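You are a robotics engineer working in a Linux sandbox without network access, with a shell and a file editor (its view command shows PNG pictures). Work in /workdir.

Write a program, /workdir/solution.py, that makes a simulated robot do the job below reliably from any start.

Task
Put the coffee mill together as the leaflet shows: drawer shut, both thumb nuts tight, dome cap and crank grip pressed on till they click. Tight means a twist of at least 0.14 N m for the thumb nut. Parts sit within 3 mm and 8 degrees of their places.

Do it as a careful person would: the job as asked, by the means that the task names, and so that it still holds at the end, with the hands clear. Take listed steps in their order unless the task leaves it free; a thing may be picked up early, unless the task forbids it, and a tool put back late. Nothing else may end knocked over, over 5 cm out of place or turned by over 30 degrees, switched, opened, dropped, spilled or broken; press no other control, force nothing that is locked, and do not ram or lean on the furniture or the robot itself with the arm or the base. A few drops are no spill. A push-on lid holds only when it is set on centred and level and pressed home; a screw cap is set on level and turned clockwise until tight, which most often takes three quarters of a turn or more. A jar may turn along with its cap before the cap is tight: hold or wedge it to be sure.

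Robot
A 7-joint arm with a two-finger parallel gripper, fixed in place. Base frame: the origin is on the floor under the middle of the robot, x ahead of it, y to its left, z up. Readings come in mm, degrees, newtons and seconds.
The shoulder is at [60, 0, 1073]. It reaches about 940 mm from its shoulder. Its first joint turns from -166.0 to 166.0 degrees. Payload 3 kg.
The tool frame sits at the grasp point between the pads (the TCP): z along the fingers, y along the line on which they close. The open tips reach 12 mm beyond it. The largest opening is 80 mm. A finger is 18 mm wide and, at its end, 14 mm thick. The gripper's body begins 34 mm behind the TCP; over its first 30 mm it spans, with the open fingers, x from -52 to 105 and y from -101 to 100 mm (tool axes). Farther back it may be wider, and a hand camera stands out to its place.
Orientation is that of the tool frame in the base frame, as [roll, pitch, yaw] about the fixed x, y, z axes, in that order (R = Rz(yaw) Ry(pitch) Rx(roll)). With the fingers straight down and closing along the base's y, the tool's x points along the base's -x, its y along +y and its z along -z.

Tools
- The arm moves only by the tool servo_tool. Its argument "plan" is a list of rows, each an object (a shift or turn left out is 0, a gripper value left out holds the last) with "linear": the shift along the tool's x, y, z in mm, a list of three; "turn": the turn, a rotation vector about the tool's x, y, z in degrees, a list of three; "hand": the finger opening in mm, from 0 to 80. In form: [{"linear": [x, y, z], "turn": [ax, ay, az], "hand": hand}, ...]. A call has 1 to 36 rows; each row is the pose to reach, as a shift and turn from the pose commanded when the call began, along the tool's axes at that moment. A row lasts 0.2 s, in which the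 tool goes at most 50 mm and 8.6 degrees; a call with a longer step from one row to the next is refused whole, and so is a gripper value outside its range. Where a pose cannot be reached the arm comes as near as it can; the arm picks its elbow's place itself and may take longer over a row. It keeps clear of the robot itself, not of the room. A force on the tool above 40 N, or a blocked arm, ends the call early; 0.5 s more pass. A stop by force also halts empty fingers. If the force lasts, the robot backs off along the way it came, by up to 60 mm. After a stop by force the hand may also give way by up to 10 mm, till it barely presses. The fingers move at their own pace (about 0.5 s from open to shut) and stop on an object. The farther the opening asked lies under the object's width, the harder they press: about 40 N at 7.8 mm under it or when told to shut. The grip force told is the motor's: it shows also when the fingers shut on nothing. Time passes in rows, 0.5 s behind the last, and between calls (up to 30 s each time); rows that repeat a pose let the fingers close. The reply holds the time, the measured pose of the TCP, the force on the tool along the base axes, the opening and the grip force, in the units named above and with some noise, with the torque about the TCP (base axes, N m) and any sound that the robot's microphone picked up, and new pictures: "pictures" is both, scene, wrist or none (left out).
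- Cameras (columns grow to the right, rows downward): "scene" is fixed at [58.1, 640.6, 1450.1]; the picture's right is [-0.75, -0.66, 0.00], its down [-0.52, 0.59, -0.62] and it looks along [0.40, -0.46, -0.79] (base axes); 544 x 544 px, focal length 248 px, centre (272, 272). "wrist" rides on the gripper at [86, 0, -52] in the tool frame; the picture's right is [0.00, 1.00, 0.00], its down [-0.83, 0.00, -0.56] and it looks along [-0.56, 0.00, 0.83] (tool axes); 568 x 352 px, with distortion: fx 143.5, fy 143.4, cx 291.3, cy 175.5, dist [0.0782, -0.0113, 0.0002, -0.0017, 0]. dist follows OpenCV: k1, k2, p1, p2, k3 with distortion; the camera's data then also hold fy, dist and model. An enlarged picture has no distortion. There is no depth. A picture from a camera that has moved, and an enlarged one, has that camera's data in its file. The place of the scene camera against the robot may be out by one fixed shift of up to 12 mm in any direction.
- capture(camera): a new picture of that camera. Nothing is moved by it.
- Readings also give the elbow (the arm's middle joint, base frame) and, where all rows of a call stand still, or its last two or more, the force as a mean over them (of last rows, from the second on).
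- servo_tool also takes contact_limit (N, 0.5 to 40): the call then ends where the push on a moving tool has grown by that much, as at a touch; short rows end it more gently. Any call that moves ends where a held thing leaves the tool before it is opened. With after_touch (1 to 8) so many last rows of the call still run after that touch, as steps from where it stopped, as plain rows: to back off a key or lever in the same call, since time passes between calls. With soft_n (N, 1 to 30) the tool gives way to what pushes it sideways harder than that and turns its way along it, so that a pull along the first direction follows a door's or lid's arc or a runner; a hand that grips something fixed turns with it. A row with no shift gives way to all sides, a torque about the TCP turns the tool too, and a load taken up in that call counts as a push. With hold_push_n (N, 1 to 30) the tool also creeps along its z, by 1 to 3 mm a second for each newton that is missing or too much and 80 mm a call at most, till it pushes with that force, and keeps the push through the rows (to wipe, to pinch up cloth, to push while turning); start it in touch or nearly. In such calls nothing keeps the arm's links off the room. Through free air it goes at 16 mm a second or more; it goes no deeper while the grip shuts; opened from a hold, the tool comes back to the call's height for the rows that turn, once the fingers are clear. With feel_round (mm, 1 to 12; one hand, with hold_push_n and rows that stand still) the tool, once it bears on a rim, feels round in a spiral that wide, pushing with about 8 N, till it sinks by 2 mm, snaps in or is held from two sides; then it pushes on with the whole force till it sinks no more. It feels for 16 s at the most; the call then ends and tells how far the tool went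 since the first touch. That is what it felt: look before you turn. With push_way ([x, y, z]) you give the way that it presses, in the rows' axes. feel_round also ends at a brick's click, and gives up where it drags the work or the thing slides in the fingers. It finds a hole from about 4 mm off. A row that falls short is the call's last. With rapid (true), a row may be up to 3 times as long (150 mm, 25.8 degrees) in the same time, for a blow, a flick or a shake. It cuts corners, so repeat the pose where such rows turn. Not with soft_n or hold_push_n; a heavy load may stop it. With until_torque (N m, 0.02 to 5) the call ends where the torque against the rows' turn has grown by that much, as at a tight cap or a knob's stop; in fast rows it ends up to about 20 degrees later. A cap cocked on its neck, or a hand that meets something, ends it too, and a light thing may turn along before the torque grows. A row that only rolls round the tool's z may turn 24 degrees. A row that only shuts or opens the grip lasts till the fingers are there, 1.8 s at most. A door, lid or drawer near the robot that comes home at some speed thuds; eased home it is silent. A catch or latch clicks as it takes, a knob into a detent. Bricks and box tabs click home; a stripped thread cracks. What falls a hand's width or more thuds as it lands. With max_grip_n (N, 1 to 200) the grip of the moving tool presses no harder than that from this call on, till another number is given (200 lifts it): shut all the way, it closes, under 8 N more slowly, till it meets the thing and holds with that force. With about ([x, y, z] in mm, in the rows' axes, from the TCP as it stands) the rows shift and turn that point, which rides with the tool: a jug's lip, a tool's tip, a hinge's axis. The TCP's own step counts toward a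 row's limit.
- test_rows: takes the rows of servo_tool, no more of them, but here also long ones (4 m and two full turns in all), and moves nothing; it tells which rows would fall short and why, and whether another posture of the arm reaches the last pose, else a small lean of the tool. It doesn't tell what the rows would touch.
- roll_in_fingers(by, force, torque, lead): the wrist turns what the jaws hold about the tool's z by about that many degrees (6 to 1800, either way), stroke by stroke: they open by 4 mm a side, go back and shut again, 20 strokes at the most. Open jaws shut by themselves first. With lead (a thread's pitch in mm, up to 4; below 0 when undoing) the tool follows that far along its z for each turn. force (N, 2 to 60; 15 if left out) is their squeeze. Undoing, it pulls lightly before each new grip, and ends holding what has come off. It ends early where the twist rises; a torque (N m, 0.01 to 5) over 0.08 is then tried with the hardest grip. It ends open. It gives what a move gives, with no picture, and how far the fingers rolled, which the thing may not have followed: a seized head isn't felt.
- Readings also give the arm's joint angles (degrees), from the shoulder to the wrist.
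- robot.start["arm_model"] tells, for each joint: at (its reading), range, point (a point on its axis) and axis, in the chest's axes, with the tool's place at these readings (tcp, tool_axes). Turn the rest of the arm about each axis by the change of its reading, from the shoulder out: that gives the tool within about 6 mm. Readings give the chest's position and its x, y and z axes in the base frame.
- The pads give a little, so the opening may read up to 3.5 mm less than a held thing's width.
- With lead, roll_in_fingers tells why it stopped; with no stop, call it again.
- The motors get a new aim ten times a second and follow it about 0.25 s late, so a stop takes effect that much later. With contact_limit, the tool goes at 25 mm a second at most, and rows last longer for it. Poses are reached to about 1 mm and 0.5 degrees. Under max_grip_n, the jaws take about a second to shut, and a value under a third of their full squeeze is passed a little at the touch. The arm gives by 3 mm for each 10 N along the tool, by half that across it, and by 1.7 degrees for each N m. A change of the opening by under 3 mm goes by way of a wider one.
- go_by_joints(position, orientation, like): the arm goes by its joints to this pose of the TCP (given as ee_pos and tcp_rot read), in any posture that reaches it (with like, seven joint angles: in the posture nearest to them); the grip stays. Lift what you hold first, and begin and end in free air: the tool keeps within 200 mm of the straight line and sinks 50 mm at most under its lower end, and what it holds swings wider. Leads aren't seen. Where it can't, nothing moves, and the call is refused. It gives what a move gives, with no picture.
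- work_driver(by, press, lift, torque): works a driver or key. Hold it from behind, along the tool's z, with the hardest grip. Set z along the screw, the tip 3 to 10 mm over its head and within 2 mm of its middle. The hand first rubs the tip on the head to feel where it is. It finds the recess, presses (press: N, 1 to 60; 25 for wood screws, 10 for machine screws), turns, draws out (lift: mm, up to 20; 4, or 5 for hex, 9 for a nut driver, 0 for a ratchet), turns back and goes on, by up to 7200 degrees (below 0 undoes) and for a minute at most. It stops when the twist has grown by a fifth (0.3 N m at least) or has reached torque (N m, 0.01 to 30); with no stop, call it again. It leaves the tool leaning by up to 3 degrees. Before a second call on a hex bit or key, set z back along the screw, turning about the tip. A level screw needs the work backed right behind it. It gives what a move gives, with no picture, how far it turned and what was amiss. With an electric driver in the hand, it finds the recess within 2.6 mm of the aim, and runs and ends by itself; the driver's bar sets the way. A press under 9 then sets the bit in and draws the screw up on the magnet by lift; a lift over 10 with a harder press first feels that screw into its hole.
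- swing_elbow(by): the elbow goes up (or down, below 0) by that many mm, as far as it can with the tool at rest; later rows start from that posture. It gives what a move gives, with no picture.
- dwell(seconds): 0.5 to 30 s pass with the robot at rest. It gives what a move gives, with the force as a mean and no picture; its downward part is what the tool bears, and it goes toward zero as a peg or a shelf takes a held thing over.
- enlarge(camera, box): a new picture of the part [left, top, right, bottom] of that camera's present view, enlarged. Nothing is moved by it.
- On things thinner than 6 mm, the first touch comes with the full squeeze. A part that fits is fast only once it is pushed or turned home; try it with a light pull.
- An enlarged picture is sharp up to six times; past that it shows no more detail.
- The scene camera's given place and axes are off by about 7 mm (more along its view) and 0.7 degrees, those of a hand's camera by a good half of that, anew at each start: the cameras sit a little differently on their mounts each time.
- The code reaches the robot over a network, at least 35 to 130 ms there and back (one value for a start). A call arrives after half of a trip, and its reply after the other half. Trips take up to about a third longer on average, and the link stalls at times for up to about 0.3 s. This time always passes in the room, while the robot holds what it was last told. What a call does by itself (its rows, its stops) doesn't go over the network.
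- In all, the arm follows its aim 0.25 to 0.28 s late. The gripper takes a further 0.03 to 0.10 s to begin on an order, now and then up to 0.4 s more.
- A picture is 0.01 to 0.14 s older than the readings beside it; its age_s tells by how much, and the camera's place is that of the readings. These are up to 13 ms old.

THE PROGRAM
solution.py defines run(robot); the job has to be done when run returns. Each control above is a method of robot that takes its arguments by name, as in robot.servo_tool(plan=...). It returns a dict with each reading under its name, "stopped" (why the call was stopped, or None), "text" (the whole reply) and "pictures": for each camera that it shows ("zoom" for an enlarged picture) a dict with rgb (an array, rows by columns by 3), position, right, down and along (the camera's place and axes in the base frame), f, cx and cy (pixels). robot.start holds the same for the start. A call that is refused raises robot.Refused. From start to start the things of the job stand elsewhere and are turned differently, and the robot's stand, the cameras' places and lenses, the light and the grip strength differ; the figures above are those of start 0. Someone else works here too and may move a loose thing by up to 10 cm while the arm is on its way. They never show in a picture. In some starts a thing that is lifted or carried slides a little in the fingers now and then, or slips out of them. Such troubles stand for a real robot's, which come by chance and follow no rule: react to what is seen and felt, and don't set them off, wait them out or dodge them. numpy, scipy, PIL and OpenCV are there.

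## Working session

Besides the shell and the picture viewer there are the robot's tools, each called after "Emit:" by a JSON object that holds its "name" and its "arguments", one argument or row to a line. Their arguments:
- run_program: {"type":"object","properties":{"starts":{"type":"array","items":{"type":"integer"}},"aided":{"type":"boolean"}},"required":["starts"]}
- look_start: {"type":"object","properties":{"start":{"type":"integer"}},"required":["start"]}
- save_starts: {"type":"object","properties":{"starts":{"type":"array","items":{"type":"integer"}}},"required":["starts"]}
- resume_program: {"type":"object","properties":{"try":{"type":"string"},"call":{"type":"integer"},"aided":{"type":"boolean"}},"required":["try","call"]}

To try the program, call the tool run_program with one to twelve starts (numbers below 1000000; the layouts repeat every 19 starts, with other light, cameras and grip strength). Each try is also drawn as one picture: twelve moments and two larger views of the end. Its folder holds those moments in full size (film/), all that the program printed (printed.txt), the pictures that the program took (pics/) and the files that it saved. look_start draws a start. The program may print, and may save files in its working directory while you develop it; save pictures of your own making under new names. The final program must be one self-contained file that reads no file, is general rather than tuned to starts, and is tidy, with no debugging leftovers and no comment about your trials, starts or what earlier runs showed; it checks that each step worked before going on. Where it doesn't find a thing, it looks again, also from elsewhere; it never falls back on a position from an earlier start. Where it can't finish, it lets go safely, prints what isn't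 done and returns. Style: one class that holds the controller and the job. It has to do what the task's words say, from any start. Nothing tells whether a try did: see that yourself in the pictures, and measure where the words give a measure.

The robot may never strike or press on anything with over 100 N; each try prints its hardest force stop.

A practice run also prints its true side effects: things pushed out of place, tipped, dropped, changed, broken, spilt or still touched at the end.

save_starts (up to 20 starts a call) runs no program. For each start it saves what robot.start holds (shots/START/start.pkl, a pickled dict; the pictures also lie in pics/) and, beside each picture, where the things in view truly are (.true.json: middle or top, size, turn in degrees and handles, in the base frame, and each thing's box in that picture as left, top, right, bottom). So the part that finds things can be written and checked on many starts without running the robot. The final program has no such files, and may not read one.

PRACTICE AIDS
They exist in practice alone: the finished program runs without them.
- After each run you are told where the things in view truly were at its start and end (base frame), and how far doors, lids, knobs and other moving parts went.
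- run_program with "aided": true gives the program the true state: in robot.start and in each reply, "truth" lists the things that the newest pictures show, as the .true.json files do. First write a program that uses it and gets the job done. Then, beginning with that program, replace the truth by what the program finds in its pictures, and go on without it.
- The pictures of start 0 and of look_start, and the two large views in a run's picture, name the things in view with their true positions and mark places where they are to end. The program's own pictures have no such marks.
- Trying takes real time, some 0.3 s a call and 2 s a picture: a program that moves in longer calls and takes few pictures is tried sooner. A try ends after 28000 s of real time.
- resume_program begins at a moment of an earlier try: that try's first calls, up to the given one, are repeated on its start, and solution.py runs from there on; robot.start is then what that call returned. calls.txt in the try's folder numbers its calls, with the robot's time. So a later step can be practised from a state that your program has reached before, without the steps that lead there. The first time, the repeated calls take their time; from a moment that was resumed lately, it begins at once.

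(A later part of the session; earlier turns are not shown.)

```bash
cd /workdir && cat src/m2_seeing.py
```

```text
    # ------------------------------------------------------------ seeing

    def zoom(self, centre, height):
        """An enlarged view of the part of the hand camera's picture round a pixel."""
        half = self.lens.size * np.clip(height / self.lens.size[1], 1 / 6, 1) / 2
        centre = np.clip(centre, half, self.lens.size - half)
        window = np.rint(np.r_[centre - half, centre + half]).astype(int).tolist()
        view = make_view(self.robot.enlarge(camera="wrist", box=window)["pictures"]["zoom"])
        view.frame = view.told @ self.mount_error
        drift = (view.told @ inverse(self.mount) - self.tool)[:3, 3]
        self.reading_bias, self.aim = self.reading_bias + drift, moved(self.aim, drift)
        half_open = pose((0, self.reading["opening"] / 2, 0))
        view.cover = [make_part("finger", self.tool @ pose(turn=(0, 0, side)) @ half_open) for side in (0, 180)]
        view.cover += self.load()
        return view

    def lens_pixels(self, points):
        self.lens.frame = self.tool @ self.mount @ self.mount_error
        return project(self.lens, points)

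    def look_at(self, points):
        """A view that takes in the points as closely as it can."""
        pixels = np.clip(self.lens_pixels(points), 0, self.lens.size)
        share = (np.ptp(pixels, axis=0) + 22) / self.lens.size
        return self.zoom((pixels.min(0) + pixels.max(0)) / 2, share.max() * self.lens.size[1])

    def look_round(self):
        """Views of all of the table that lies near the camera."""
        points = apply(self.table.frame, lattice(*map(steps, self.table.low, self.table.high, (30, 30)), [0]))
        pixels = self.lens_pixels(points[norm(points - (self.tool @ self.mount)[:3, 3], axis=1) < 520])
        tile = self.lens.size / 3
        return [self.zoom(centre, tile[1] + 3) for centre in lattice((0.5, 1.5, 2.5), (0.5, 1.5)) * tile
                if (np.abs(pixels - centre) < tile / 2).all(1).sum() > 6]

    def locate_table(self, camera):
        """Finds the table with the scene camera, or with the hand camera as the wrist turns."""
        views, place = [make_view(self.robot.capture(camera=camera)["pictures"][camera])], self.tool[:3, 3]
        for heading in (-90, 0, 90) if camera == "wrist" else ():
            self.move(hand_pose(place, bearing(place - self.shoulder) + heading, 10))
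            views.append(self.zoom(self.lens.size / 2, self.lens.size[1]))
        table = find_table(views, table_tone(views, 0.008), USUAL_TABLE_HEIGHT)
        require(table, "the table is not to be seen")
        self.table = table

    def first_survey(self):
        """Looks the table over, and learns from the finger pads and the large parts how the camera sits."""
        views, equations, offsets = [], [np.c_[np.zeros((3, 3)), 0.5 * np.eye(3)]], [np.zeros(3)]
        for index, station in enumerate(STATIONS):
            self.move(self.station(*station))
            views += self.look_round()
            if index == 1:
                self.set_fingers(0)
                pad_view = self.zoom(self.lens_pixels(self.tool[:3, 3]), 90)
                self.set_fingers(80)
            equations.append(np.c_[self.tool[:3, :3], np.eye(3)])
            offsets.append((self.tool @ self.mount)[:3, 3] - self.reading["ee_pos"])
        self.mount[:3, 3] = np.linalg.lstsq(np.vstack(equations), np.concatenate(offsets), rcond=None)[0][:3]
        self.calibrate(views, pad_view)
        self.take_stock(views)

    def calibrate(self, views, pad_view):
        tool, pad_view.cover = pad_view.told @ inverse(self.mount), []
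        first_guess = inverse(self.mount) @ inverse(find_pads(pad_view, tool)) @ pad_view.told
        for view in views + [pad_view]:
            view.frame = view.told @ first_guess
        self.tone = table_tone(views)
        self.table = find_table(views, self.tone, USUAL_TABLE_HEIGHT) or self.table
        space = self.space(views)
        large = [make_part(kind, frame, (8, 8, 5, 0.02, 0.02, 8)) for kind in ("case", "hopper", "block")
                 for frame in colour_guesses(kind, space, [np.eye(4)], [0])[:1]]
        anchor = (make_part("pads", tool, (0.3, 0.3, 0.3, 0.01, 0.01, 0.01)), [pad_view])
        slack = (3, 3, 3, 0.6, 0.6, 0.6)
        fit([anchor] + [(part, views) for part in large], (6, 5, 4, 3, 2, 1.4, 1, 0.6), large, slack)
        large = [best_turned(part, views, [other for other in large if other is not part], self.tone) for part in large]
        large = [part for part in large if part.score > LIKELY]
        require(large, "the mill's parts are not to be seen")
        fit([anchor] + [(part, views) for part in large], (0.6, 0.4, 0.3), large, slack)
        self.mount_error = inverse(pad_view.told) @ pad_view.frame
        self.table = find_table(views, self.tone, np.median([part.frame[2, 3] for part in large])) or self.table

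    def space(self, views, level=0):
        """The colours in the space over the table, but for the leaflets and the wall."""
        table = self.table
        space = colour_space(views, self.tone, table.frame, (*table.low, level), (*table.high, level + 135))
        heights = clutter_heights(views, self.tone, table, [])[1]
        leaflets = ndimage.binary_opening(heights[:, -1] > 280, np.ones(40))[:, None] & (heights > 0)
        leaflets[:, :-130 // CELL] = False
        for shares in space.shares.values():
            shares[leaflets] = shares[:, -2:] = 0
        return space

    def part(self, kind, fitted=False):
        return next((part for part in self.parts if part.kind == kind and bool(part.step) == fitted), None)

    def others(self, *parts):
        return [other for other in self.parts if not any(other is part for part in (self.held, *parts))]

    def forget(self, part):
        self.parts = [other for other in self.parts if other is not part]

    def missing(self):
        kinds = list(KIT)
        for part in self.parts:
            kinds.remove(part.kind)
        return kinds

    def take_stock(self, views):
        """Checks the known parts against views of the whole table, and searches these for the rest."""
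        self.tone = table_tone(views)
        space, case = self.space(views), self.part("case")
        if case and not self.track_mill(views):
            self.find_mill(views)
        for part in self.others(case):
            if not part.step and not (track(part, views, self.parts)
                                      and rate(part, views, self.others(part), self.tone) > SURE):
                self.forget(part)
        for kind in self.missing():
            part = search(kind, space, views, self.parts, self.tone)
            if part and part.score > LIKELY:
                self.parts.append(part)
        for part in self.others(case):
            stray = part.step and not part.home and search(part.kind, space, views, self.parts, self.tone)
            if stray and stray.score > SURE:
                self.forget(part)
                self.parts.append(stray)
        cells, heights = clutter_heights(views, self.tone, self.table, self.parts)
        lows = ndimage.minimum_filter(heights, 3)
        self.clutter = thin(np.concatenate([(cells + np.maximum(heights - drop, lows)[..., None] * UP)[heights > 0]
                                            for drop in range(0, 300, 10)]), 10)

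    def survey(self, kinds):
        """Looks the table over, each time from other places, till these kinds of part are found."""
        views = []
        for _ in STATION_SHIFTS:
            if not self.held:
                self.set_fingers(80)
            for station in np.add(STATIONS, next(self.station_shifts)):
                self.travel(self.station(*station))
                views += self.look_round()
            self.take_stock(views[-70:])
            if all(self.part(kind) for kind in kinds):
                return
        raise LookupError(f"the {name_of(next(kind for kind in kinds if not self.part(kind)))} is not to be found")

    def sight(self, part, tolerance=0):
        """Refits a loose part from where the hand is; a change within the tolerance is not taken up."""
        view, others, before = self.look_at(cloud_of([part])), self.others(part), part.frame
        if len(edges_in_sight(view, part, others)[0]) > 0.3 * len(edges_in_sight(view, part, [])[0]):
            require(track(part, [view], others), f"the {name_of(part.kind)} is not where it was")
        if norm((part.frame - before)[:3, 3]) < tolerance:
            part.frame = before

    def sight_mill(self):
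        require(self.track_mill(), "the mill is not where it was")

    def mill_mark(self):
        """The part by which the mill's place is best told."""
        return self.part("hopper", fitted=True) or self.part("case")

    def shift_mill(self, frame):
        """Takes the case and all that is fitted to it to where its mark is seen."""
        change = frame @ inverse(self.mill_mark().frame)
        spot = self.mill_mark().frame[:3, 3]
        change = pose((*frame[:2, 3], spot[2]), bearing(change[:3, 0]) * UP) @ pose(-spot)
        for part in self.parts:
            if part.step or part.kind == "case":
                part.frame = change @ part.frame

    def track_mill(self, views=None):
        """Follows the mill's small moves; False if it is plainly not about where it was."""
        mark = self.mill_mark()
        views, others = views or [self.look_at(cloud_of([mark]))], self.others(mark)
        if sum(len(edges_in_sight(view, mark, others)[0]) for view in views) < 60:
            return True
        seen = make_part(mark.kind, mark.frame, (5, 5, 0.1, 0.02, 0.02, 3))
        found = track(seen, views, others) and seen.score > SURE * (mark.kind == "hopper")
        if found:
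            self.shift_mill(seen.frame)
        return found

    def find_mill(self, views):
        """Searches the table for a mill that has been moved."""
        mark = self.mill_mark()
        found = search(mark.kind, self.space(views, (mark.frame - self.table.frame)[2, 3]), views, [], self.tone)
        require(found and found.score > LIKELY and tilt(found.frame) < 8, "the mill is not to be seen")
        half_turned = mark.kind == "hopper" and found.frame[:3, 0] @ mark.frame[:3, 0] < 0
        self.shift_mill(moved(found.frame, turn=180 * half_turned * UP))

    def load(self):
        """What the fingers hold, at its present place, as a list."""
        return [make_part(self.held.kind, self.tool @ self.in_hand)] if self.held else []

    def check_hold(self):
        """Measures how the held part sits between the fingers; tells whether it still sits as before."""
        kind, span = self.held.kind, np.arange(-12, 12.1, 0.6)
        spins = [pose(turn=yaw * UP) for yaw in (range(-15, 16, 3) if kind in ("crank", "hopper") else [0])]
        view = self.look_at(cloud_of([make_part(kind, self.tool @ self.in_hand @ spin) for spin in spins]))
        view.cover.pop()
        for thing in [view, *view.cover]:
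            thing.frame = inverse(self.tool) @ thing.frame
        kept = make_part(kind, self.in_hand, (0.1, 0.5, 0.05, 0.5, 0.05, 1))
        slid = max((make_part(kind, pose(turn=(0, pitch, 0)) @ self.in_hand @ spin,
                              FREE if len(spins) > 1 else (2, 0.5, 2, 1, 8, 1))
                    for pitch, spin in product(range(-24, 25, 4), spins)),
                   key=lambda part: slide(part, [view], [], lattice(span, [0], span)))
        for part, blurs in ((kept, (0.8, 0.5, 0.3, 0.2)), (slid, (1.2, 0.8, 0.5, 0.3, 0.2))):
            fit([(part, [view])], blurs)
            part.score = edge_score(part, [view], [])
        best = slid if slid.score > 1.15 * kept.score + 0.03 else kept
        self.note("hyp", kept.score, slid.score, middle_of(slid) - middle_of(kept), turn_between(kept.frame, slid.frame))
        self.in_hand, self.held.frame, self.held.score = best.frame, self.tool @ best.frame, best.score
        return best is kept
```

```bash
cd /workdir && cat src/m4_job.py
```

```text
    # ------------------------------------------------------------ handling

    def grip(self, plan):
        """Goes over a loose part, sees that it is still there, and shuts the fingers on it."""
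        part, width = plan.part, HOLDS[plan.part.kind][0]
        hold = inverse(part.frame) @ plan.pick
        above = pose(max(40, cloud_of([part])[:, 2].max() - plan.pick[2, 3] + 30) * UP)
        self.unwind()
        self.set_fingers(plan.opening)
        self.travel(above @ plan.pick @ plan.offset)
        self.sight(part)
        self.move(above @ part.frame @ hold @ plan.offset)
        self.creep(part.frame @ hold @ plan.offset)
        floor = self.tool[2, 3] + 1.2 if self.reading["stopped"] else 0
        if plan.offset[1, 3]:
            self.ease_fingers(width + 2)
            part.frame = part.frame @ hold @ plan.offset @ inverse(hold)
        self.sight(part, 3)
        goal = part.frame @ hold
        goal[2, 3] = max(goal[2, 3], floor, self.tool[2, 3] - 1)
        self.move(goal)
        for _ in range(2):
            if (goal - self.tool)[2, 3] > 0.5 or self.reading["ft_force"][2] > 1.8:
                self.rise(1)
        self.set_fingers(0)
        if not width - 4 < self.reading["opening"] < width + 2:
            self.set_fingers(plan.opening)
            raise RuntimeError(f"the fingers missed the {name_of(part.kind)}")
        miss = (inverse(self.tool) @ part.frame @ hold)[:3, 3]
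        self.held, self.in_hand, self.sounds = part, pose(miss * (1, 0, 1)) @ inverse(hold), ""

    def pick_up(self, plan):
        self.grip(plan)
        self.move(moved(self.aim, 25 * UP), 5)
        self.check_hold()

    def let_go(self):
        part, self.held = self.held, None
        part.frame, part.hold = self.tool @ self.in_hand, inverse(self.in_hand)
        self.set_fingers(HOLDS[part.kind][0] + 8)
        return part

    def set_down(self, depth):
        """Lowers the held part till it bears, lets go and rises."""
        self.feel(moved(self.aim, -depth * UP), 8 if self.held.kind == "case" else 4, 1.5)
        self.let_go()
        self.rise(50)

    def set_aside(self, part, sites=None):
        """Puts a part down in the open, where it is out of the case's way and can be gripped afresh."""
        sites = sites or [self.part("case").frame]
        if not self.held:
            self.pick_up(self.plan_aside(part, sites))
        plan = self.plan_aside(part, sites)
        self.travel(moved(plan.place, 20 * UP))
        self.set_down(26)
        part.frame, part.slack = plan.rest, STANDING
        self.sight(part)

    def site_case(self):
        """Turns and shifts the case to where the drawer can go in and the hand has room."""
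        plan = self.plan_site()
        if plan:
            for part in plan.in_the_way:
                self.set_aside(part, plan.way[::8])
            self.grip(plan)
            way = [frame @ inverse(self.in_hand) for frame in plan.way]
            self.move(way[0], 3)
            require(self.follow(way), "the case met something")
            self.set_down((way[-1] - plan.place)[2, 3] + 3)
            plan.part.frame = plan.seat
            self.sight(plan.part)

    def pin_offset(self, step):
        """How far the tip of the crank's pin stands off the line over the grip's seat."""
        crank, spot = self.part("crank", fitted=True), apply(self.part("case").frame, step.seat[:3, 3] + step.entry)
        seen = make_part("crank", crank.frame, (1, 1, 0.05, 0.1, 0.1, 3))
        track(seen, [self.look_at(spot + 25 * CORNERS)], self.others(crank), 3)
        return (apply(seen.frame, (CRANK_THROW, 0, seen.body.high[2])) - spot) * (1, 1, 0)

    def advance(self, goal, way, force):
        """Feels its way to a pose, going on after a graze; tells how far short of it the tool stays."""
        short = np.inf
        while True:
            free = self.feel(goal, force, 0.3 * force)
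            before, short = short, (goal - self.tool)[:3, 3] @ way
            if free or short < 3 or before - short < 3:
                return short

    def insert(self, step, plan):
        """Brings the held part onto the mill till it bears; tells whether it went on."""
        case, force = self.part("case"), dict(drawer=3, grip=2).get(step.kind, 5)
        seat, out = inverse(case.frame) @ plan.seat, case.frame[:3, :3] @ unit(step.entry)
        entry = norm(step.entry) - DRAWER_LEFT_OUT * (step.kind == "drawer")

        def tool_at(distance, offset=0):
            return pose(out * distance + offset) @ case.frame @ seat @ inverse(self.in_hand)

        for peck in apply(pose(turn=turn_onto(UP, out)), PECKS):
            self.travel(tool_at(entry + 10, 30 * UP))
            self.sight_mill()
            if not self.check_hold():
                return False
            self.creep(tool_at(entry + 6), 8)
            if not self.check_hold():
                return False
            if step.kind != "drawer":
                self.sight_mill()
            offset = peck + (self.pin_offset(step) if step.kind == "grip" else 0)
            self.move(tool_at(entry + 3, offset))
            short = self.advance(tool_at(-2, offset), -out, force) - 2
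            self.note("short", step.kind, short, offset)
            if short - step.proud < min(4, 0.35 * (entry - step.proud)):
                return True
            self.move(tool_at(entry + 6, offset), 4)
        self.set_aside(self.held)
        return False

    def put_on(self, step):
        """Fetches a part for the step and leaves it on the mill; it is gripped anew where a grasp does not serve."""
        for turn in range(10):
            if step.kind == "drawer" and not self.held:
                self.site_case()
            plan = self.best_plan(step)
            if not plan or turn == 0 and self.strain(plan.place) > AWKWARD:
                self.set_aside(plan.part if plan else self.held or self.part(step.kind))
            elif not self.held:
                self.pick_up(plan)
            elif self.insert(step, plan):
                part = self.let_go()
                part.step = step
                self.rise(50)
                return part
        raise RuntimeError(f"the {name_of(step.kind)} does not go on")

    # ------------------------------------------------------------ fastening

    def shut(self, drawer):
        """Pushes the drawer's front home with a finger on each side of the knob."""
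        case = self.part("case")
        home, inward = drawer.step.seat @ pose((0, -18.5, 1)) @ drawer.hold, case.frame[:3, 1]
        start = pose((0, -DRAWER_LEFT_OUT - 12, 0)) @ home
        self.set_fingers(28)
        self.travel(moved(case.frame @ start, 40 * UP))
        self.creep(case.frame @ start)
        self.advance(moved(case.frame @ home, 3 * inward), inward, 3)
        self.note("shut", (case.frame @ home - self.tool)[:3, 3] @ inward)
        self.move(moved(self.aim, -8 * inward), 4)
        self.rise(70)

    def tighten(self, nut):
        """Runs a nut down in quick light strokes, then turns it slowly till it has twice borne the torque.

        Where the fingers slip first, less is asked, but still more than makes the nut tight."""
        case, step, torque, borne = self.part("case"), nut.step, NUT_TORQUE, 0
        width, height = HOLDS["nut"][0], HOLDS["nut"][1][0] + tip_depth(0)

        def next_stroke():
            headings = self.nut_stroke(step, case.frame, self.obstacles(self.others(nut)))
            require(len(headings) > 3, "there is no room to turn the thumb nut")
            return hand_pose(nut.frame[:3, 3] + height * UP, headings[0]), headings[0] - headings[-1]

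        nut.frame, nut.slack = case.frame @ step.seat, STANDING
        nut.turned = min(nut.turned, 360 * step.proud / THREAD_PITCH)
        self.set_fingers(width + 9)
        self.travel(moved(next_stroke()[0], 36 * UP))
        while borne < 2:
            to_go = step.proud - nut.turned / 360 * THREAD_PITCH
            require(to_go > -4, "the thumb nut does not get tight")
            nut.frame[2, 3] = (case.frame @ step.seat)[2, 3] + max(0, to_go)
            self.track_mill()
            self.sight(nut)
            start, span = next_stroke()
            self.creep(start)
            if to_go > 0.6:
                self.set_fingers(width - 3.5)
                self.twist(-span, 23)
            else:
                self.set_fingers(0)
                strain = np.mean([self.act("dwell", self.aim, seconds=0.5)["moment"][2] for _ in range(6)])
                self.twist(-span, 2.7, until_torque=float(max(0.1, torque - strain)))
            turned = wrap(heading_of(start) - heading_of(self.tool))
            nut.turned += turned
            if "torque" in str(self.reading["stopped"]):
                borne = 2 if borne and turned < 36 else 1
            elif borne or to_go < -0.2:
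                torque = max(torque - 0.02, LEAST_NUT_TORQUE)
            self.note("stroke", to_go, turned, borne, self.reading["moment"][2], self.reading["finger_force"])
            self.set_fingers(width + 9)
            require(self.twist(turned, 23), "the hand met something on its way")
        self.rise(40)

    def point(self, crank):
        """Swings the crank to the side that the leaflet shows, by nearly shutting the fingers astride its arm."""
        seat, obstacles = self.part("case").frame @ crank.step.seat @ CRANK_SAG, self.obstacles(self.others(crank))
        tools = [hand_pose(apply(seat, (36, 0, 11)), bearing(seat[:3, 0]) + turn) for turn in (0, 180)]
        costs = [self.strain(tool) + self.tightness(tool, 60, obstacles) for tool in tools]
        require(min(costs) < np.inf, "there is no room to swing the crank")
        self.set_fingers(60)
        self.travel(moved(tools[np.argmin(costs)], 50 * UP))
        self.creep(tools[np.argmin(costs)], 2)
        self.ease_fingers(14)
        self.set_fingers(30)
        self.rise(50)

    def press(self, part):
        """Presses on a part's top with the shut finger tips, by and by harder, till it clicks or is plainly home."""
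        spot = apply(self.part("case").frame @ part.step.seat, (part.body.high[2] + tip_depth(0) + 4) * UP)
        tool = self.poses_over(spot, heading_of(self.aim), 0, self.others(part))[0]
        self.set_fingers(0)
        self.travel(moved(tool, 15 * UP))
        self.feel(tool, 2, 1)
        rest = self.act("dwell", self.aim, seconds=1)["mean force"][2]
        for _ in range(35):
            self.follow([moved(self.aim, -0.4 * UP)] * 2)
            self.note("push", (self.tool - tool)[2, 3] + 4, self.reading["mean force"][2] - rest, self.sounds)
            if "snap" in self.sounds or self.reading["mean force"][2] - rest > PRESS_FORCE:
                break
        self.sounds = ""
        self.move(moved(self.aim, 10 * UP), 1.5)
        self.rise(30)

    def inspect(self, part):
        """Looks at a fitted part, from other sides if need be: it is home, turned, proud of its seat or unseen."""
        case, step, verdict = self.part("case"), part.step, "unseen"
        spot, heading = apply(case.frame, step.seat[:3, 3] + 0.6 * step.entry), heading_of(self.aim)
        spot[2] = cloud_of([case] + [other for other in self.parts if other.step])[:, 2].max() + 35
        slack = (step.sway / 2, step.sway / 2, 1.5, 1, 1, 4) if step.entry[2] else STANDING
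        out, span = case.frame[:3, :3] @ unit(step.entry), range(1 - step.sway, step.sway)
        shifts = apply(pose(turn=turn_onto(UP, out)), lattice(span, span, np.arange(-2, 25, 0.6)))
        self.set_fingers(80)
        for tool in self.poses_over(spot, heading if step.entry[2] else bearing(case.frame[:3, 1]), 80, self.parts)[:4]:
            self.travel(tool)
            self.sight_mill()
            seat = min(self.seats(step, case.frame), key=lambda seat: norm(turn_between(seat, part.frame)))
            seat = seat @ CRANK_SAG if part.kind == "crank" else seat
            guesses = [make_part(part.kind, moved(seat, turn=yaw * UP), slack)
                       for yaw in (range(-21, 22, 3) if part.kind == "crank" else [0])]
            views, others = [self.look_at(cloud_of(guesses))], self.others(part)
            seen = max(guesses, key=lambda guess: slide(guess, views, others, shifts))
            track(seen, views, others, 1)
            shift, turn = (seen.frame - seat)[:3, 3], turn_between(seat, seen.frame)
            self.note("inspect", step.kind, seen.score, case.frame[:3, :3].T @ shift, turn)
            if seen.score > SURE:
                placed = shift @ out < 2.5 and norm(np.cross(shift, out)) < step.sway + 1.5 and norm(turn[:2]) < 5
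                part.frame = moved(seat, turn=turn * UP) if placed else seen.frame
                verdict = "home" if placed and abs(turn[2]) < 4 else "turned" if placed else "proud"
                if placed:
                    break
        return verdict

    # ------------------------------------------------------------ the job

    def do_step(self, step):
        """Does what is left to do of one step of the leaflet, and checks it."""
        part = next((part for part in self.parts if part.step is step), None)
        if not part:
            if not self.part(step.kind):
                self.survey([step.kind])
            part = self.put_on(step)
        fasten = dict(drawer=self.shut, nut=self.tighten, cap=self.press, grip=self.press).get(part.kind)
        if fasten and (not part.home or part.kind == "cap"):
            fasten(part)
        verdict = self.inspect(part)
        if verdict == "turned" and part.kind == "crank":
            self.point(part)
            verdict = self.inspect(part)
        if verdict == "proud" and not fasten:
            part.step = None
        part.home = verdict == "home" and not (part.kind == "cap" and "pop" in self.sounds)
        require(part.home, f"the {name_of(part.kind)} does not sit as it should")

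    def recover(self):
        """Backs off from whatever went wrong, and looks the table over anew."""
        if self.held and self.held.kind == "case":
            self.set_down(50)
        if not self.held:
            self.set_fingers(self.reading["opening"] + 8)
        with suppress(RuntimeError):
            self.feel(moved(self.aim, 30 * UP), 15, 4)
        self.unwind()
        self.survey(["case"])

    def take_bearings(self):
        """Finds the table and the parts on it."""
        for camera in ("scene", "wrist", "wrist"):
            try:
                self.locate_table(camera)
                self.first_survey()
                if self.missing():
                    self.survey(["case"])
                return
            except (RuntimeError, self.robot.Refused) as trouble:
                print(f"Looking round: {trouble}.")
        raise RuntimeError("the work is not to be found")

    def persist(self, step):
        """Does a step, starting over from a fresh look after each trouble."""
        for attempt in range(ATTEMPTS):
            try:
                if attempt:
                    self.recover()
                return self.do_step(step)
            except (RuntimeError, self.robot.Refused) as trouble:
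                print(f"Fitting the {name_of(step.kind)}: {trouble}.")
        raise RuntimeError(f"{ATTEMPTS} attempts failed")

    def withdraw(self):
        """Leaves the hand empty and clear of the work."""
        with suppress(RuntimeError, self.robot.Refused):
            if self.held and self.held.kind != "case":
                self.set_aside(self.held)
        with suppress(RuntimeError, self.robot.Refused):
            if self.held:
                self.set_down(self.tool[2, 3] - self.table.frame[2, 3])
            self.set_fingers(self.reading["opening"] + 8)
            self.feel(moved(self.aim, 60 * UP), 15, 4)

    def build(self):
        """Follows the leaflet. The cap is pressed again at the end, since pressing the grip can lever it loose."""
        to_do = LEAFLET + [step for kind in ("crank", "cap", "drawer") for step in LEAFLET if step.kind == kind]
        try:
            self.take_bearings()
            while to_do:
                self.persist(to_do[0])
                to_do.pop(0)
            print("The coffee mill is put together.")
        except (RuntimeError, LookupError, self.robot.Refused) as trouble:
            print(f"Stopped: {trouble}. Not done: {', '.join(dict.fromkeys(name_of(step.kind) for step in to_do))}.")
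        finally:
            self.withdraw()


def run(robot):
    MillBuilder(robot).build()
```

```bash
cd /workdir && cat src/m1_motion.py src/d_fitting.py
```

```text
# ---------------------------------------------------------------- the controller and the job

USUAL_TABLE_HEIGHT = 740
ATTEMPTS = 7
AWKWARD = 10

# Places to look from: along the table, in from its front edge, over it, and the hand's heading and lean.
STATIONS = [(330, 170, 250, 0, 0), (250, 260, 230, 90, -10), (150, 280, 230, 180, -10), (-150, 280, 230, 180, -10),
            (-40, 240, 220, 90, 0), (-260, 160, 250, 0, -10), (-200, 250, 230, -90, 0), (20, 250, 240, -90, -10),
            (40, 170, 250, 0, 10)]
STATION_SHIFTS = [(0, 0, 0, 0, 0), (60, -50, -40, 20, 0), (-70, 20, -20, -20, -5)]

# Ways to cross the table: how far from the wall, how near the shoulder, and whether with the hand upright.
DETOURS = [(), (170, 730), (170, 730, True), (240, 640), (240, 640, True), (330, 500), (330, 500, True)]

# Where to try a part again, beside its line, if it does not go on.
PECKS = np.r_[np.zeros((2, 3)), revolve(1.3, 0.0, np.radians([0, 180, 60, 240, 120, 300]))]


def require(condition, trouble):
    if not condition:
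        raise RuntimeError(trouble)


def name_of(kind):
    return NAMES.get(kind, kind)


class MillBuilder:
    """Finds the parts with the hand camera and fits them in the leaflet's order."""

    def __init__(self, robot):
        self.robot = robot
        self.reading = robot.dwell(seconds=0.5)
        self.shoulder = np.add(robot.start["chest position"], robot.start["arm_model"]["point"][0])
        self.lens = make_view(robot.capture(camera="wrist")["pictures"]["wrist"])
        self.reading_bias = np.zeros(3)
        self.mount = inverse(self.tool) @ self.lens.told
        self.mount_error = np.eye(4)
        self.aim = self.tool
        self.table = self.tone = None
        self.clutter = np.zeros((0, 3))
        self.parts = []
        self.held = self.in_hand = None
        self.shunned = []
        self.station_shifts = cycle(STATION_SHIFTS)
        self.sounds = ""

    # ------------------------------------------------------------ moving

    @property
    def tool(self):
        turn = Rotation.from_euler("xyz", self.reading["tcp_rot"], degrees=True).as_rotvec(degrees=True)
        return pose(self.reading["ee_pos"] + self.reading_bias, turn)

    def act(self, control, goal=None, **arguments):
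        """Calls a control and keeps track of the commanded pose, round which the measured one scatters."""
        self.reading = getattr(self.robot, control)(**arguments)
        self.aim = self.tool
        if goal is not None and not self.reading["stopped"]:
            self.aim = moved(self.tool, 0.7 * np.clip((goal - self.tool)[:3, 3], -0.9, 0.9),
                             0.7 * np.clip(turn_between(self.tool, goal), -0.15, 0.15))
        self.sounds += str(self.reading.get("heard", ""))
        if self.held and self.reading["opening"] < 0.5 * HOLDS[self.held.kind][0]:
            self.lose_hold()
        return self.reading

    def lose_hold(self):
        part, self.held = self.held, None
        self.forget(part)
        raise RuntimeError(f"the {name_of(part.kind)} left the fingers")

    def rows(self, path):
        origin = inverse(self.aim)
        return [dict(linear=(origin @ tool)[:3, 3].tolist(), turn=turn_between(np.eye(4), origin @ tool).tolist())
                for tool in path]

    def wrist_twist(self, tools):
        """How far the last joint is from the middle of its range."""
        return wrap(heading_of(tools) - bearing(tools[..., :3, 3] - self.shoulder) - 45)

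    def wound_heading(self, tool):
        """The tool's heading, counted so that it does not jump within the wrist's range."""
        return self.wrist_twist(tool) + bearing(tool[:3, 3] - self.shoulder) + 45

    def line(self, start, end, step=40, turn_step=7.5):
        """Tool poses on a straight line, turning the way round that the wrist allows."""
        first, last = [np.r_[tool[:3, 3], turn_between(DOWN, pose(turn=-heading_of(tool) * UP) @ tool)[:2],
                             self.wound_heading(tool)] for tool in (start, end)]
        count = int(max(norm((last - first)[:3]) / step, norm((last - first)[3:]) / turn_step)) + 1
        return [pose(row[:3], (0, 0, row[5])) @ pose(turn=(*row[3:5], 0)) @ DOWN
                for row in np.linspace(first, last, count + 1)[1:]]

    def follow(self, path, **options):
        """Runs along tool poses and comes to rest; tells whether nothing stopped the tool."""
        for first in range(0, len(path), 35):
            start, piece = self.aim, path[first:first + 35]
            if self.act("servo_tool", piece[-1], plan=self.rows(piece + piece[-1:]), **options)["stopped"]:
                return False
            if norm((self.tool - piece[-1])[:3, 3]) > 12 or norm(turn_between(self.tool, piece[-1])) > 3:
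                self.shunned.append(path[-1])
                self.act("servo_tool", plan=self.rows(self.line(self.aim, start, 25)[:36]))
                raise RuntimeError("the arm fell short")
        return True

    def move(self, goal, step=40):
        require(self.follow(self.line(self.aim, goal, step)), "the hand met something on its way")

    def feel(self, goal, force, step=2):
        """Moves slowly and stops at a touch; tells whether the way was free."""
        return self.follow(self.line(self.aim, goal, step), contact_limit=force)

    def creep(self, goal, force=4):
        """Moves slowly along a way that should be free; a goal that it cannot come near is shunned from then on."""
        if not self.feel(goal, force, 3) and norm((self.tool - goal)[:3, 3]) > 4:
            self.shunned.append(goal)
            raise RuntimeError("something is in the hand's way")

    def rise(self, height=40):
        self.move(moved(self.aim, height * UP), 10)

    def twist(self, angle, step, **options):
        """Turns the upright tool about its own axis; tells whether nothing stopped it."""
        angles = np.linspace(0, angle, int(abs(angle) / step) + 2)[1:]
        return self.follow([moved(self.aim, turn=turn * UP) for turn in angles], **options)

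    def travel(self, goal):
        for waypoint in self.route(self.aim, goal):
            if norm(waypoint - self.aim) > 2 or norm(turn_between(self.aim, waypoint)) > 1:
                self.move(waypoint, 30 if self.held else 40)
                self.lift_elbow()

    def set_fingers(self, opening):
        self.act("servo_tool", self.aim, plan=[dict(hand=float(min(opening, 80)))] * 3)

    def ease_fingers(self, opening):
        """Narrows the opening in small steps, so as to push what is in the way and not to strike it."""
        openings = np.arange(opening, self.reading["opening"] - 3, 4)[::-1]
        self.act("servo_tool", self.aim, plan=[dict(hand=float(opening)) for opening in openings for _ in range(2)])

    def station(self, along, depth, height, heading, lean):
        """A tool pose over the table, drawn in toward the shoulder where it is out of reach."""
        table = self.table
        along += apply(inverse(table.frame), self.shoulder)[0]
        reach = apply(table.frame, (along, table.low[1] + depth, height)) - self.shoulder
        reach[:2] *= min(1, 740 / norm(reach[:2]))
        tool = hand_pose(self.shoulder + reach, bearing(reach) + heading, lean)
        return moved(tool, max(0, cloud_of(self.parts)[:, 2].max(initial=0) + 50 - tool[2, 3]) * UP)

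    def lift_elbow(self):
        """Brings a drooping elbow back over the line from shoulder to wrist."""
        aside = unit(np.cross(UP, self.posture(self.tool).wrist - self.shoulder))
        if abs((self.reading["elbow"] - self.shoulder) @ aside) > 60:
            self.act("swing_elbow", self.aim, by=300)

    def unwind(self):
        """Gives the arm its plain posture again once the upper arm or the forearm has rolled far."""
        if abs(self.reading["joint angles"][2]) > 45 or abs(self.reading["joint angles"][4]) > 100:
            home = self.station(0, 130, 320, 0, 0)
            with suppress(RuntimeError):
                self.travel(home)
            require(self.tool[2, 3] > cloud_of(self.others())[:, 2].max() + 100, "the arm has no room to unwind")
            self.act("go_by_joints", position=home[:3, 3].tolist(),
                     orientation=Rotation.from_matrix(home[:3, :3]).as_euler("xyz", degrees=True).tolist(),
                     like=[float(bearing(home[:3, 3] - self.shoulder)), -10, 0, 130, 0, 55, 0])

# ---------------------------------------------------------------- fitting shapes to edges

FREE = (3, 3, 3, 6, 6, 6)
STANDING = (5, 5, 0.2, 0.02, 0.02, 6)
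FIXED = (1e-4,) * 6


def make_part(kind, frame, slack=STANDING):
    """A shape at a pose; the slack tells how far each shift and turn of that pose may be out."""
    return Record(kind=kind, body=SHAPES[kind], frame=frame, slack=slack, score=0.0,
                  step=None, hold=None, turned=0, home=False)


def middle_of(part):
    return apply(part.frame, part.body.middle)


def cloud_of(parts):
    return np.concatenate([np.zeros((0, 3))] + [apply(part.frame, part.body.cloud) for part in parts])


def shows(view, point, radius):
    ahead = (point - view.frame[:3, 3]) @ view.frame[:3, 2]
    if ahead < radius + 20:
        return norm(point - view.frame[:3, 3]) < radius + 100
    return in_picture(view, project(view, point), -radius * view.focal / ahead)


def in_sight(view, points, others):
    """Which points lie in the picture and behind neither the fingers nor other parts."""
    seen = in_picture(view, project(view, points), 4)
    for other in [*others, *view.cover]:
        if seen.any():
            back = inverse(other.frame)
            seen[seen] = ~hidden(other.body, apply(back, points[seen]), apply(back, view.frame[:3, 3]))
    return seen


def edges_in_sight(view, part, others):
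    """Points on the part's visible edges, and the way that each edge runs in the picture."""
    rows = outline(part.body, apply(inverse(part.frame), view.frame[:3, 3])) @ part.frame[:3, :3].T
    points = rows[:, 0] + part.frame[:3, 3]
    seen = in_sight(view, points, [other for other in others if other is not part])
    return points[seen], unit(project(view, points[seen] + 0.1 * rows[seen, 1]) - project(view, points[seen]))


def match_edges(view, part, others, reach):
    """Picture edges across each of the part's edge points, and how part and camera move these."""
    points, along = edges_in_sight(view, part, others)
    if len(points) < 6:
        return None
    across = along[:, ::-1] * [1, -1]
    local = apply(inverse(view.frame), points)
    scale = view.focal / np.median(local[:, 2])
    run = np.arange(-int(reach * scale) - 4, int(reach * scale) + 5)
    pixels = project(view, points)[:, None] + run[:, None] * across[:, None]
    lanes = np.float32([cv2.remap(view.rgb, np.float32(pixels + lane * along[:, None]), None, cv2.INTER_LINEAR,
                                  borderMode=cv2.BORDER_REPLICATE) for lane in range(-2, 3)])
    slope = norm(ndimage.gaussian_filter1d(lanes.mean(0), 0.9, axis=1, order=1), axis=-1)
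    skew = norm(ndimage.gaussian_filter1d(lanes[3:].mean(0) - lanes[:2].mean(0), 0.9, axis=1), axis=-1) / 3
    before, at, after = slope[:, :-2], slope[:, 1:-1], slope[:, 2:]
    peak = (at > before) & (at >= after) & (at > 2 * skew[:, 1:-1]) & (at > 1.5)
    fraction = (before - after) / np.minimum(2 * (before - 2 * at + after), -1e-6)
    pull = np.c_[across, -(across * local[:, :2]).sum(1) / local[:, 2]] * view.focal / local[:, 2:]
    pull_outside = pull @ view.frame[:3, :3].T
    return Record(offsets=run[1:-1] + np.where(peak, fraction, 0), weights=peak * at ** 2 / (at ** 2 + 36), scale=scale,
                  by_part=np.c_[pull_outside, np.radians(np.cross(points - middle_of(part), pull_outside))],
                  by_camera=-np.c_[pull, np.radians(np.cross(local, pull))])


def best_matches(match, shifts, blur):
    """For each edge point, once shifted: the offset and weight of the likeliest edge, and their spread."""
    spread = max(blur * match.scale, 0.7)
    weights = match.weights * np.exp(-0.5 * ((match.offsets - shifts[:, None]) / spread) ** 2)
    best = np.arange(len(weights)), weights.argmax(1)
    return match.offsets[best], weights[best], spread


def nudge(part, change):
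    """Shifts a part and turns it about its middle."""
    middle = pose(part.body.middle)
    part.frame = moved(part.frame @ middle, change[:3], change[3:]) @ inverse(middle)


def fit(sightings, blurs, others=(), camera_slack=FIXED):
    """Moves parts, and the camera on its mount, till the outlines lie on edges in the parts' views.

    Each sighting is a part and its views. The blurs, in mm, tell how far off an edge may be in each round."""
    stiffness = 1 / np.concatenate([part.slack for part, _ in sightings] + [camera_slack]) ** 2
    gone = np.zeros(len(stiffness))
    for blur in blurs:
        matches = [(np.r_[6 * index:6 * index + 6, -6:0], match_edges(view, part, others, 2.5 * blur))
                   for index, (part, views) in enumerate(sightings)
                   for view in views if shows(view, middle_of(part), part.body.radius)]
        change = np.zeros(len(gone))
        for _ in range(5):
            matrix, vector = np.diag(stiffness), -stiffness * gone
            for columns, match in matches:
                if match:
                    slopes = np.c_[match.by_part, match.by_camera]
                    offsets, weights, spread = best_matches(match, slopes @ change[columns], blur)
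                    weighted = slopes.T * weights / (3 * spread) ** 2
                    matrix[np.ix_(columns, columns)] += weighted @ slopes
                    vector[columns] += weighted @ offsets
            change = np.linalg.solve(matrix, vector)
        gone += change
        for (part, _), share in zip(sightings, change.reshape(-1, 6)):
            nudge(part, share)
        for view in {id(view): view for _, views in sightings for view in views}.values():
            view.frame = view.frame @ pose(change[-6:-3], change[-3:])


def edge_score(part, views, others):
    """The share of the part's visible outline that lies on edges in the views."""
    matches = [match_edges(view, part, others, 1) for view in views if shows(view, middle_of(part), part.body.radius)]
    weights = [best_matches(match, np.zeros(1), 0.35)[1] for match in matches if match]
    return sum(map(np.sum, weights)) / (sum(map(len, weights)) + 10)


def slide(part, views, others, changes):
    """Gives the part the best of many small changes of pose; tells how well its outline then fits."""
    changes = np.pad(changes, ((0, 0), (0, 6 - changes.shape[1])))
    reach = norm(changes[:, :3], axis=1).max() + np.radians(np.abs(changes[:, 3:]).max()) * part.body.radius
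    totals, count = np.zeros(len(changes)), 10
    for view in views:
        match = shows(view, middle_of(part), part.body.radius) and match_edges(view, part, others, reach)
        if match:
            near = ndimage.maximum_filter1d(match.weights, 2 * int(0.6 * match.scale) + 1)
            near = ndimage.maximum_filter1d(ndimage.gaussian_filter1d(near, 0.4 * match.scale), 3)
            near -= near.mean(1, keepdims=True)
            columns = np.clip(changes @ match.by_part.T + near.shape[1] / 2, 0, near.shape[1] - 1).astype(int)
            totals += near[np.arange(len(near)), columns].sum(1)
            count += len(near)
    nudge(part, changes[(totals - 1e-3 * norm(changes, axis=1)).argmax()])
    return totals.max() / count
```

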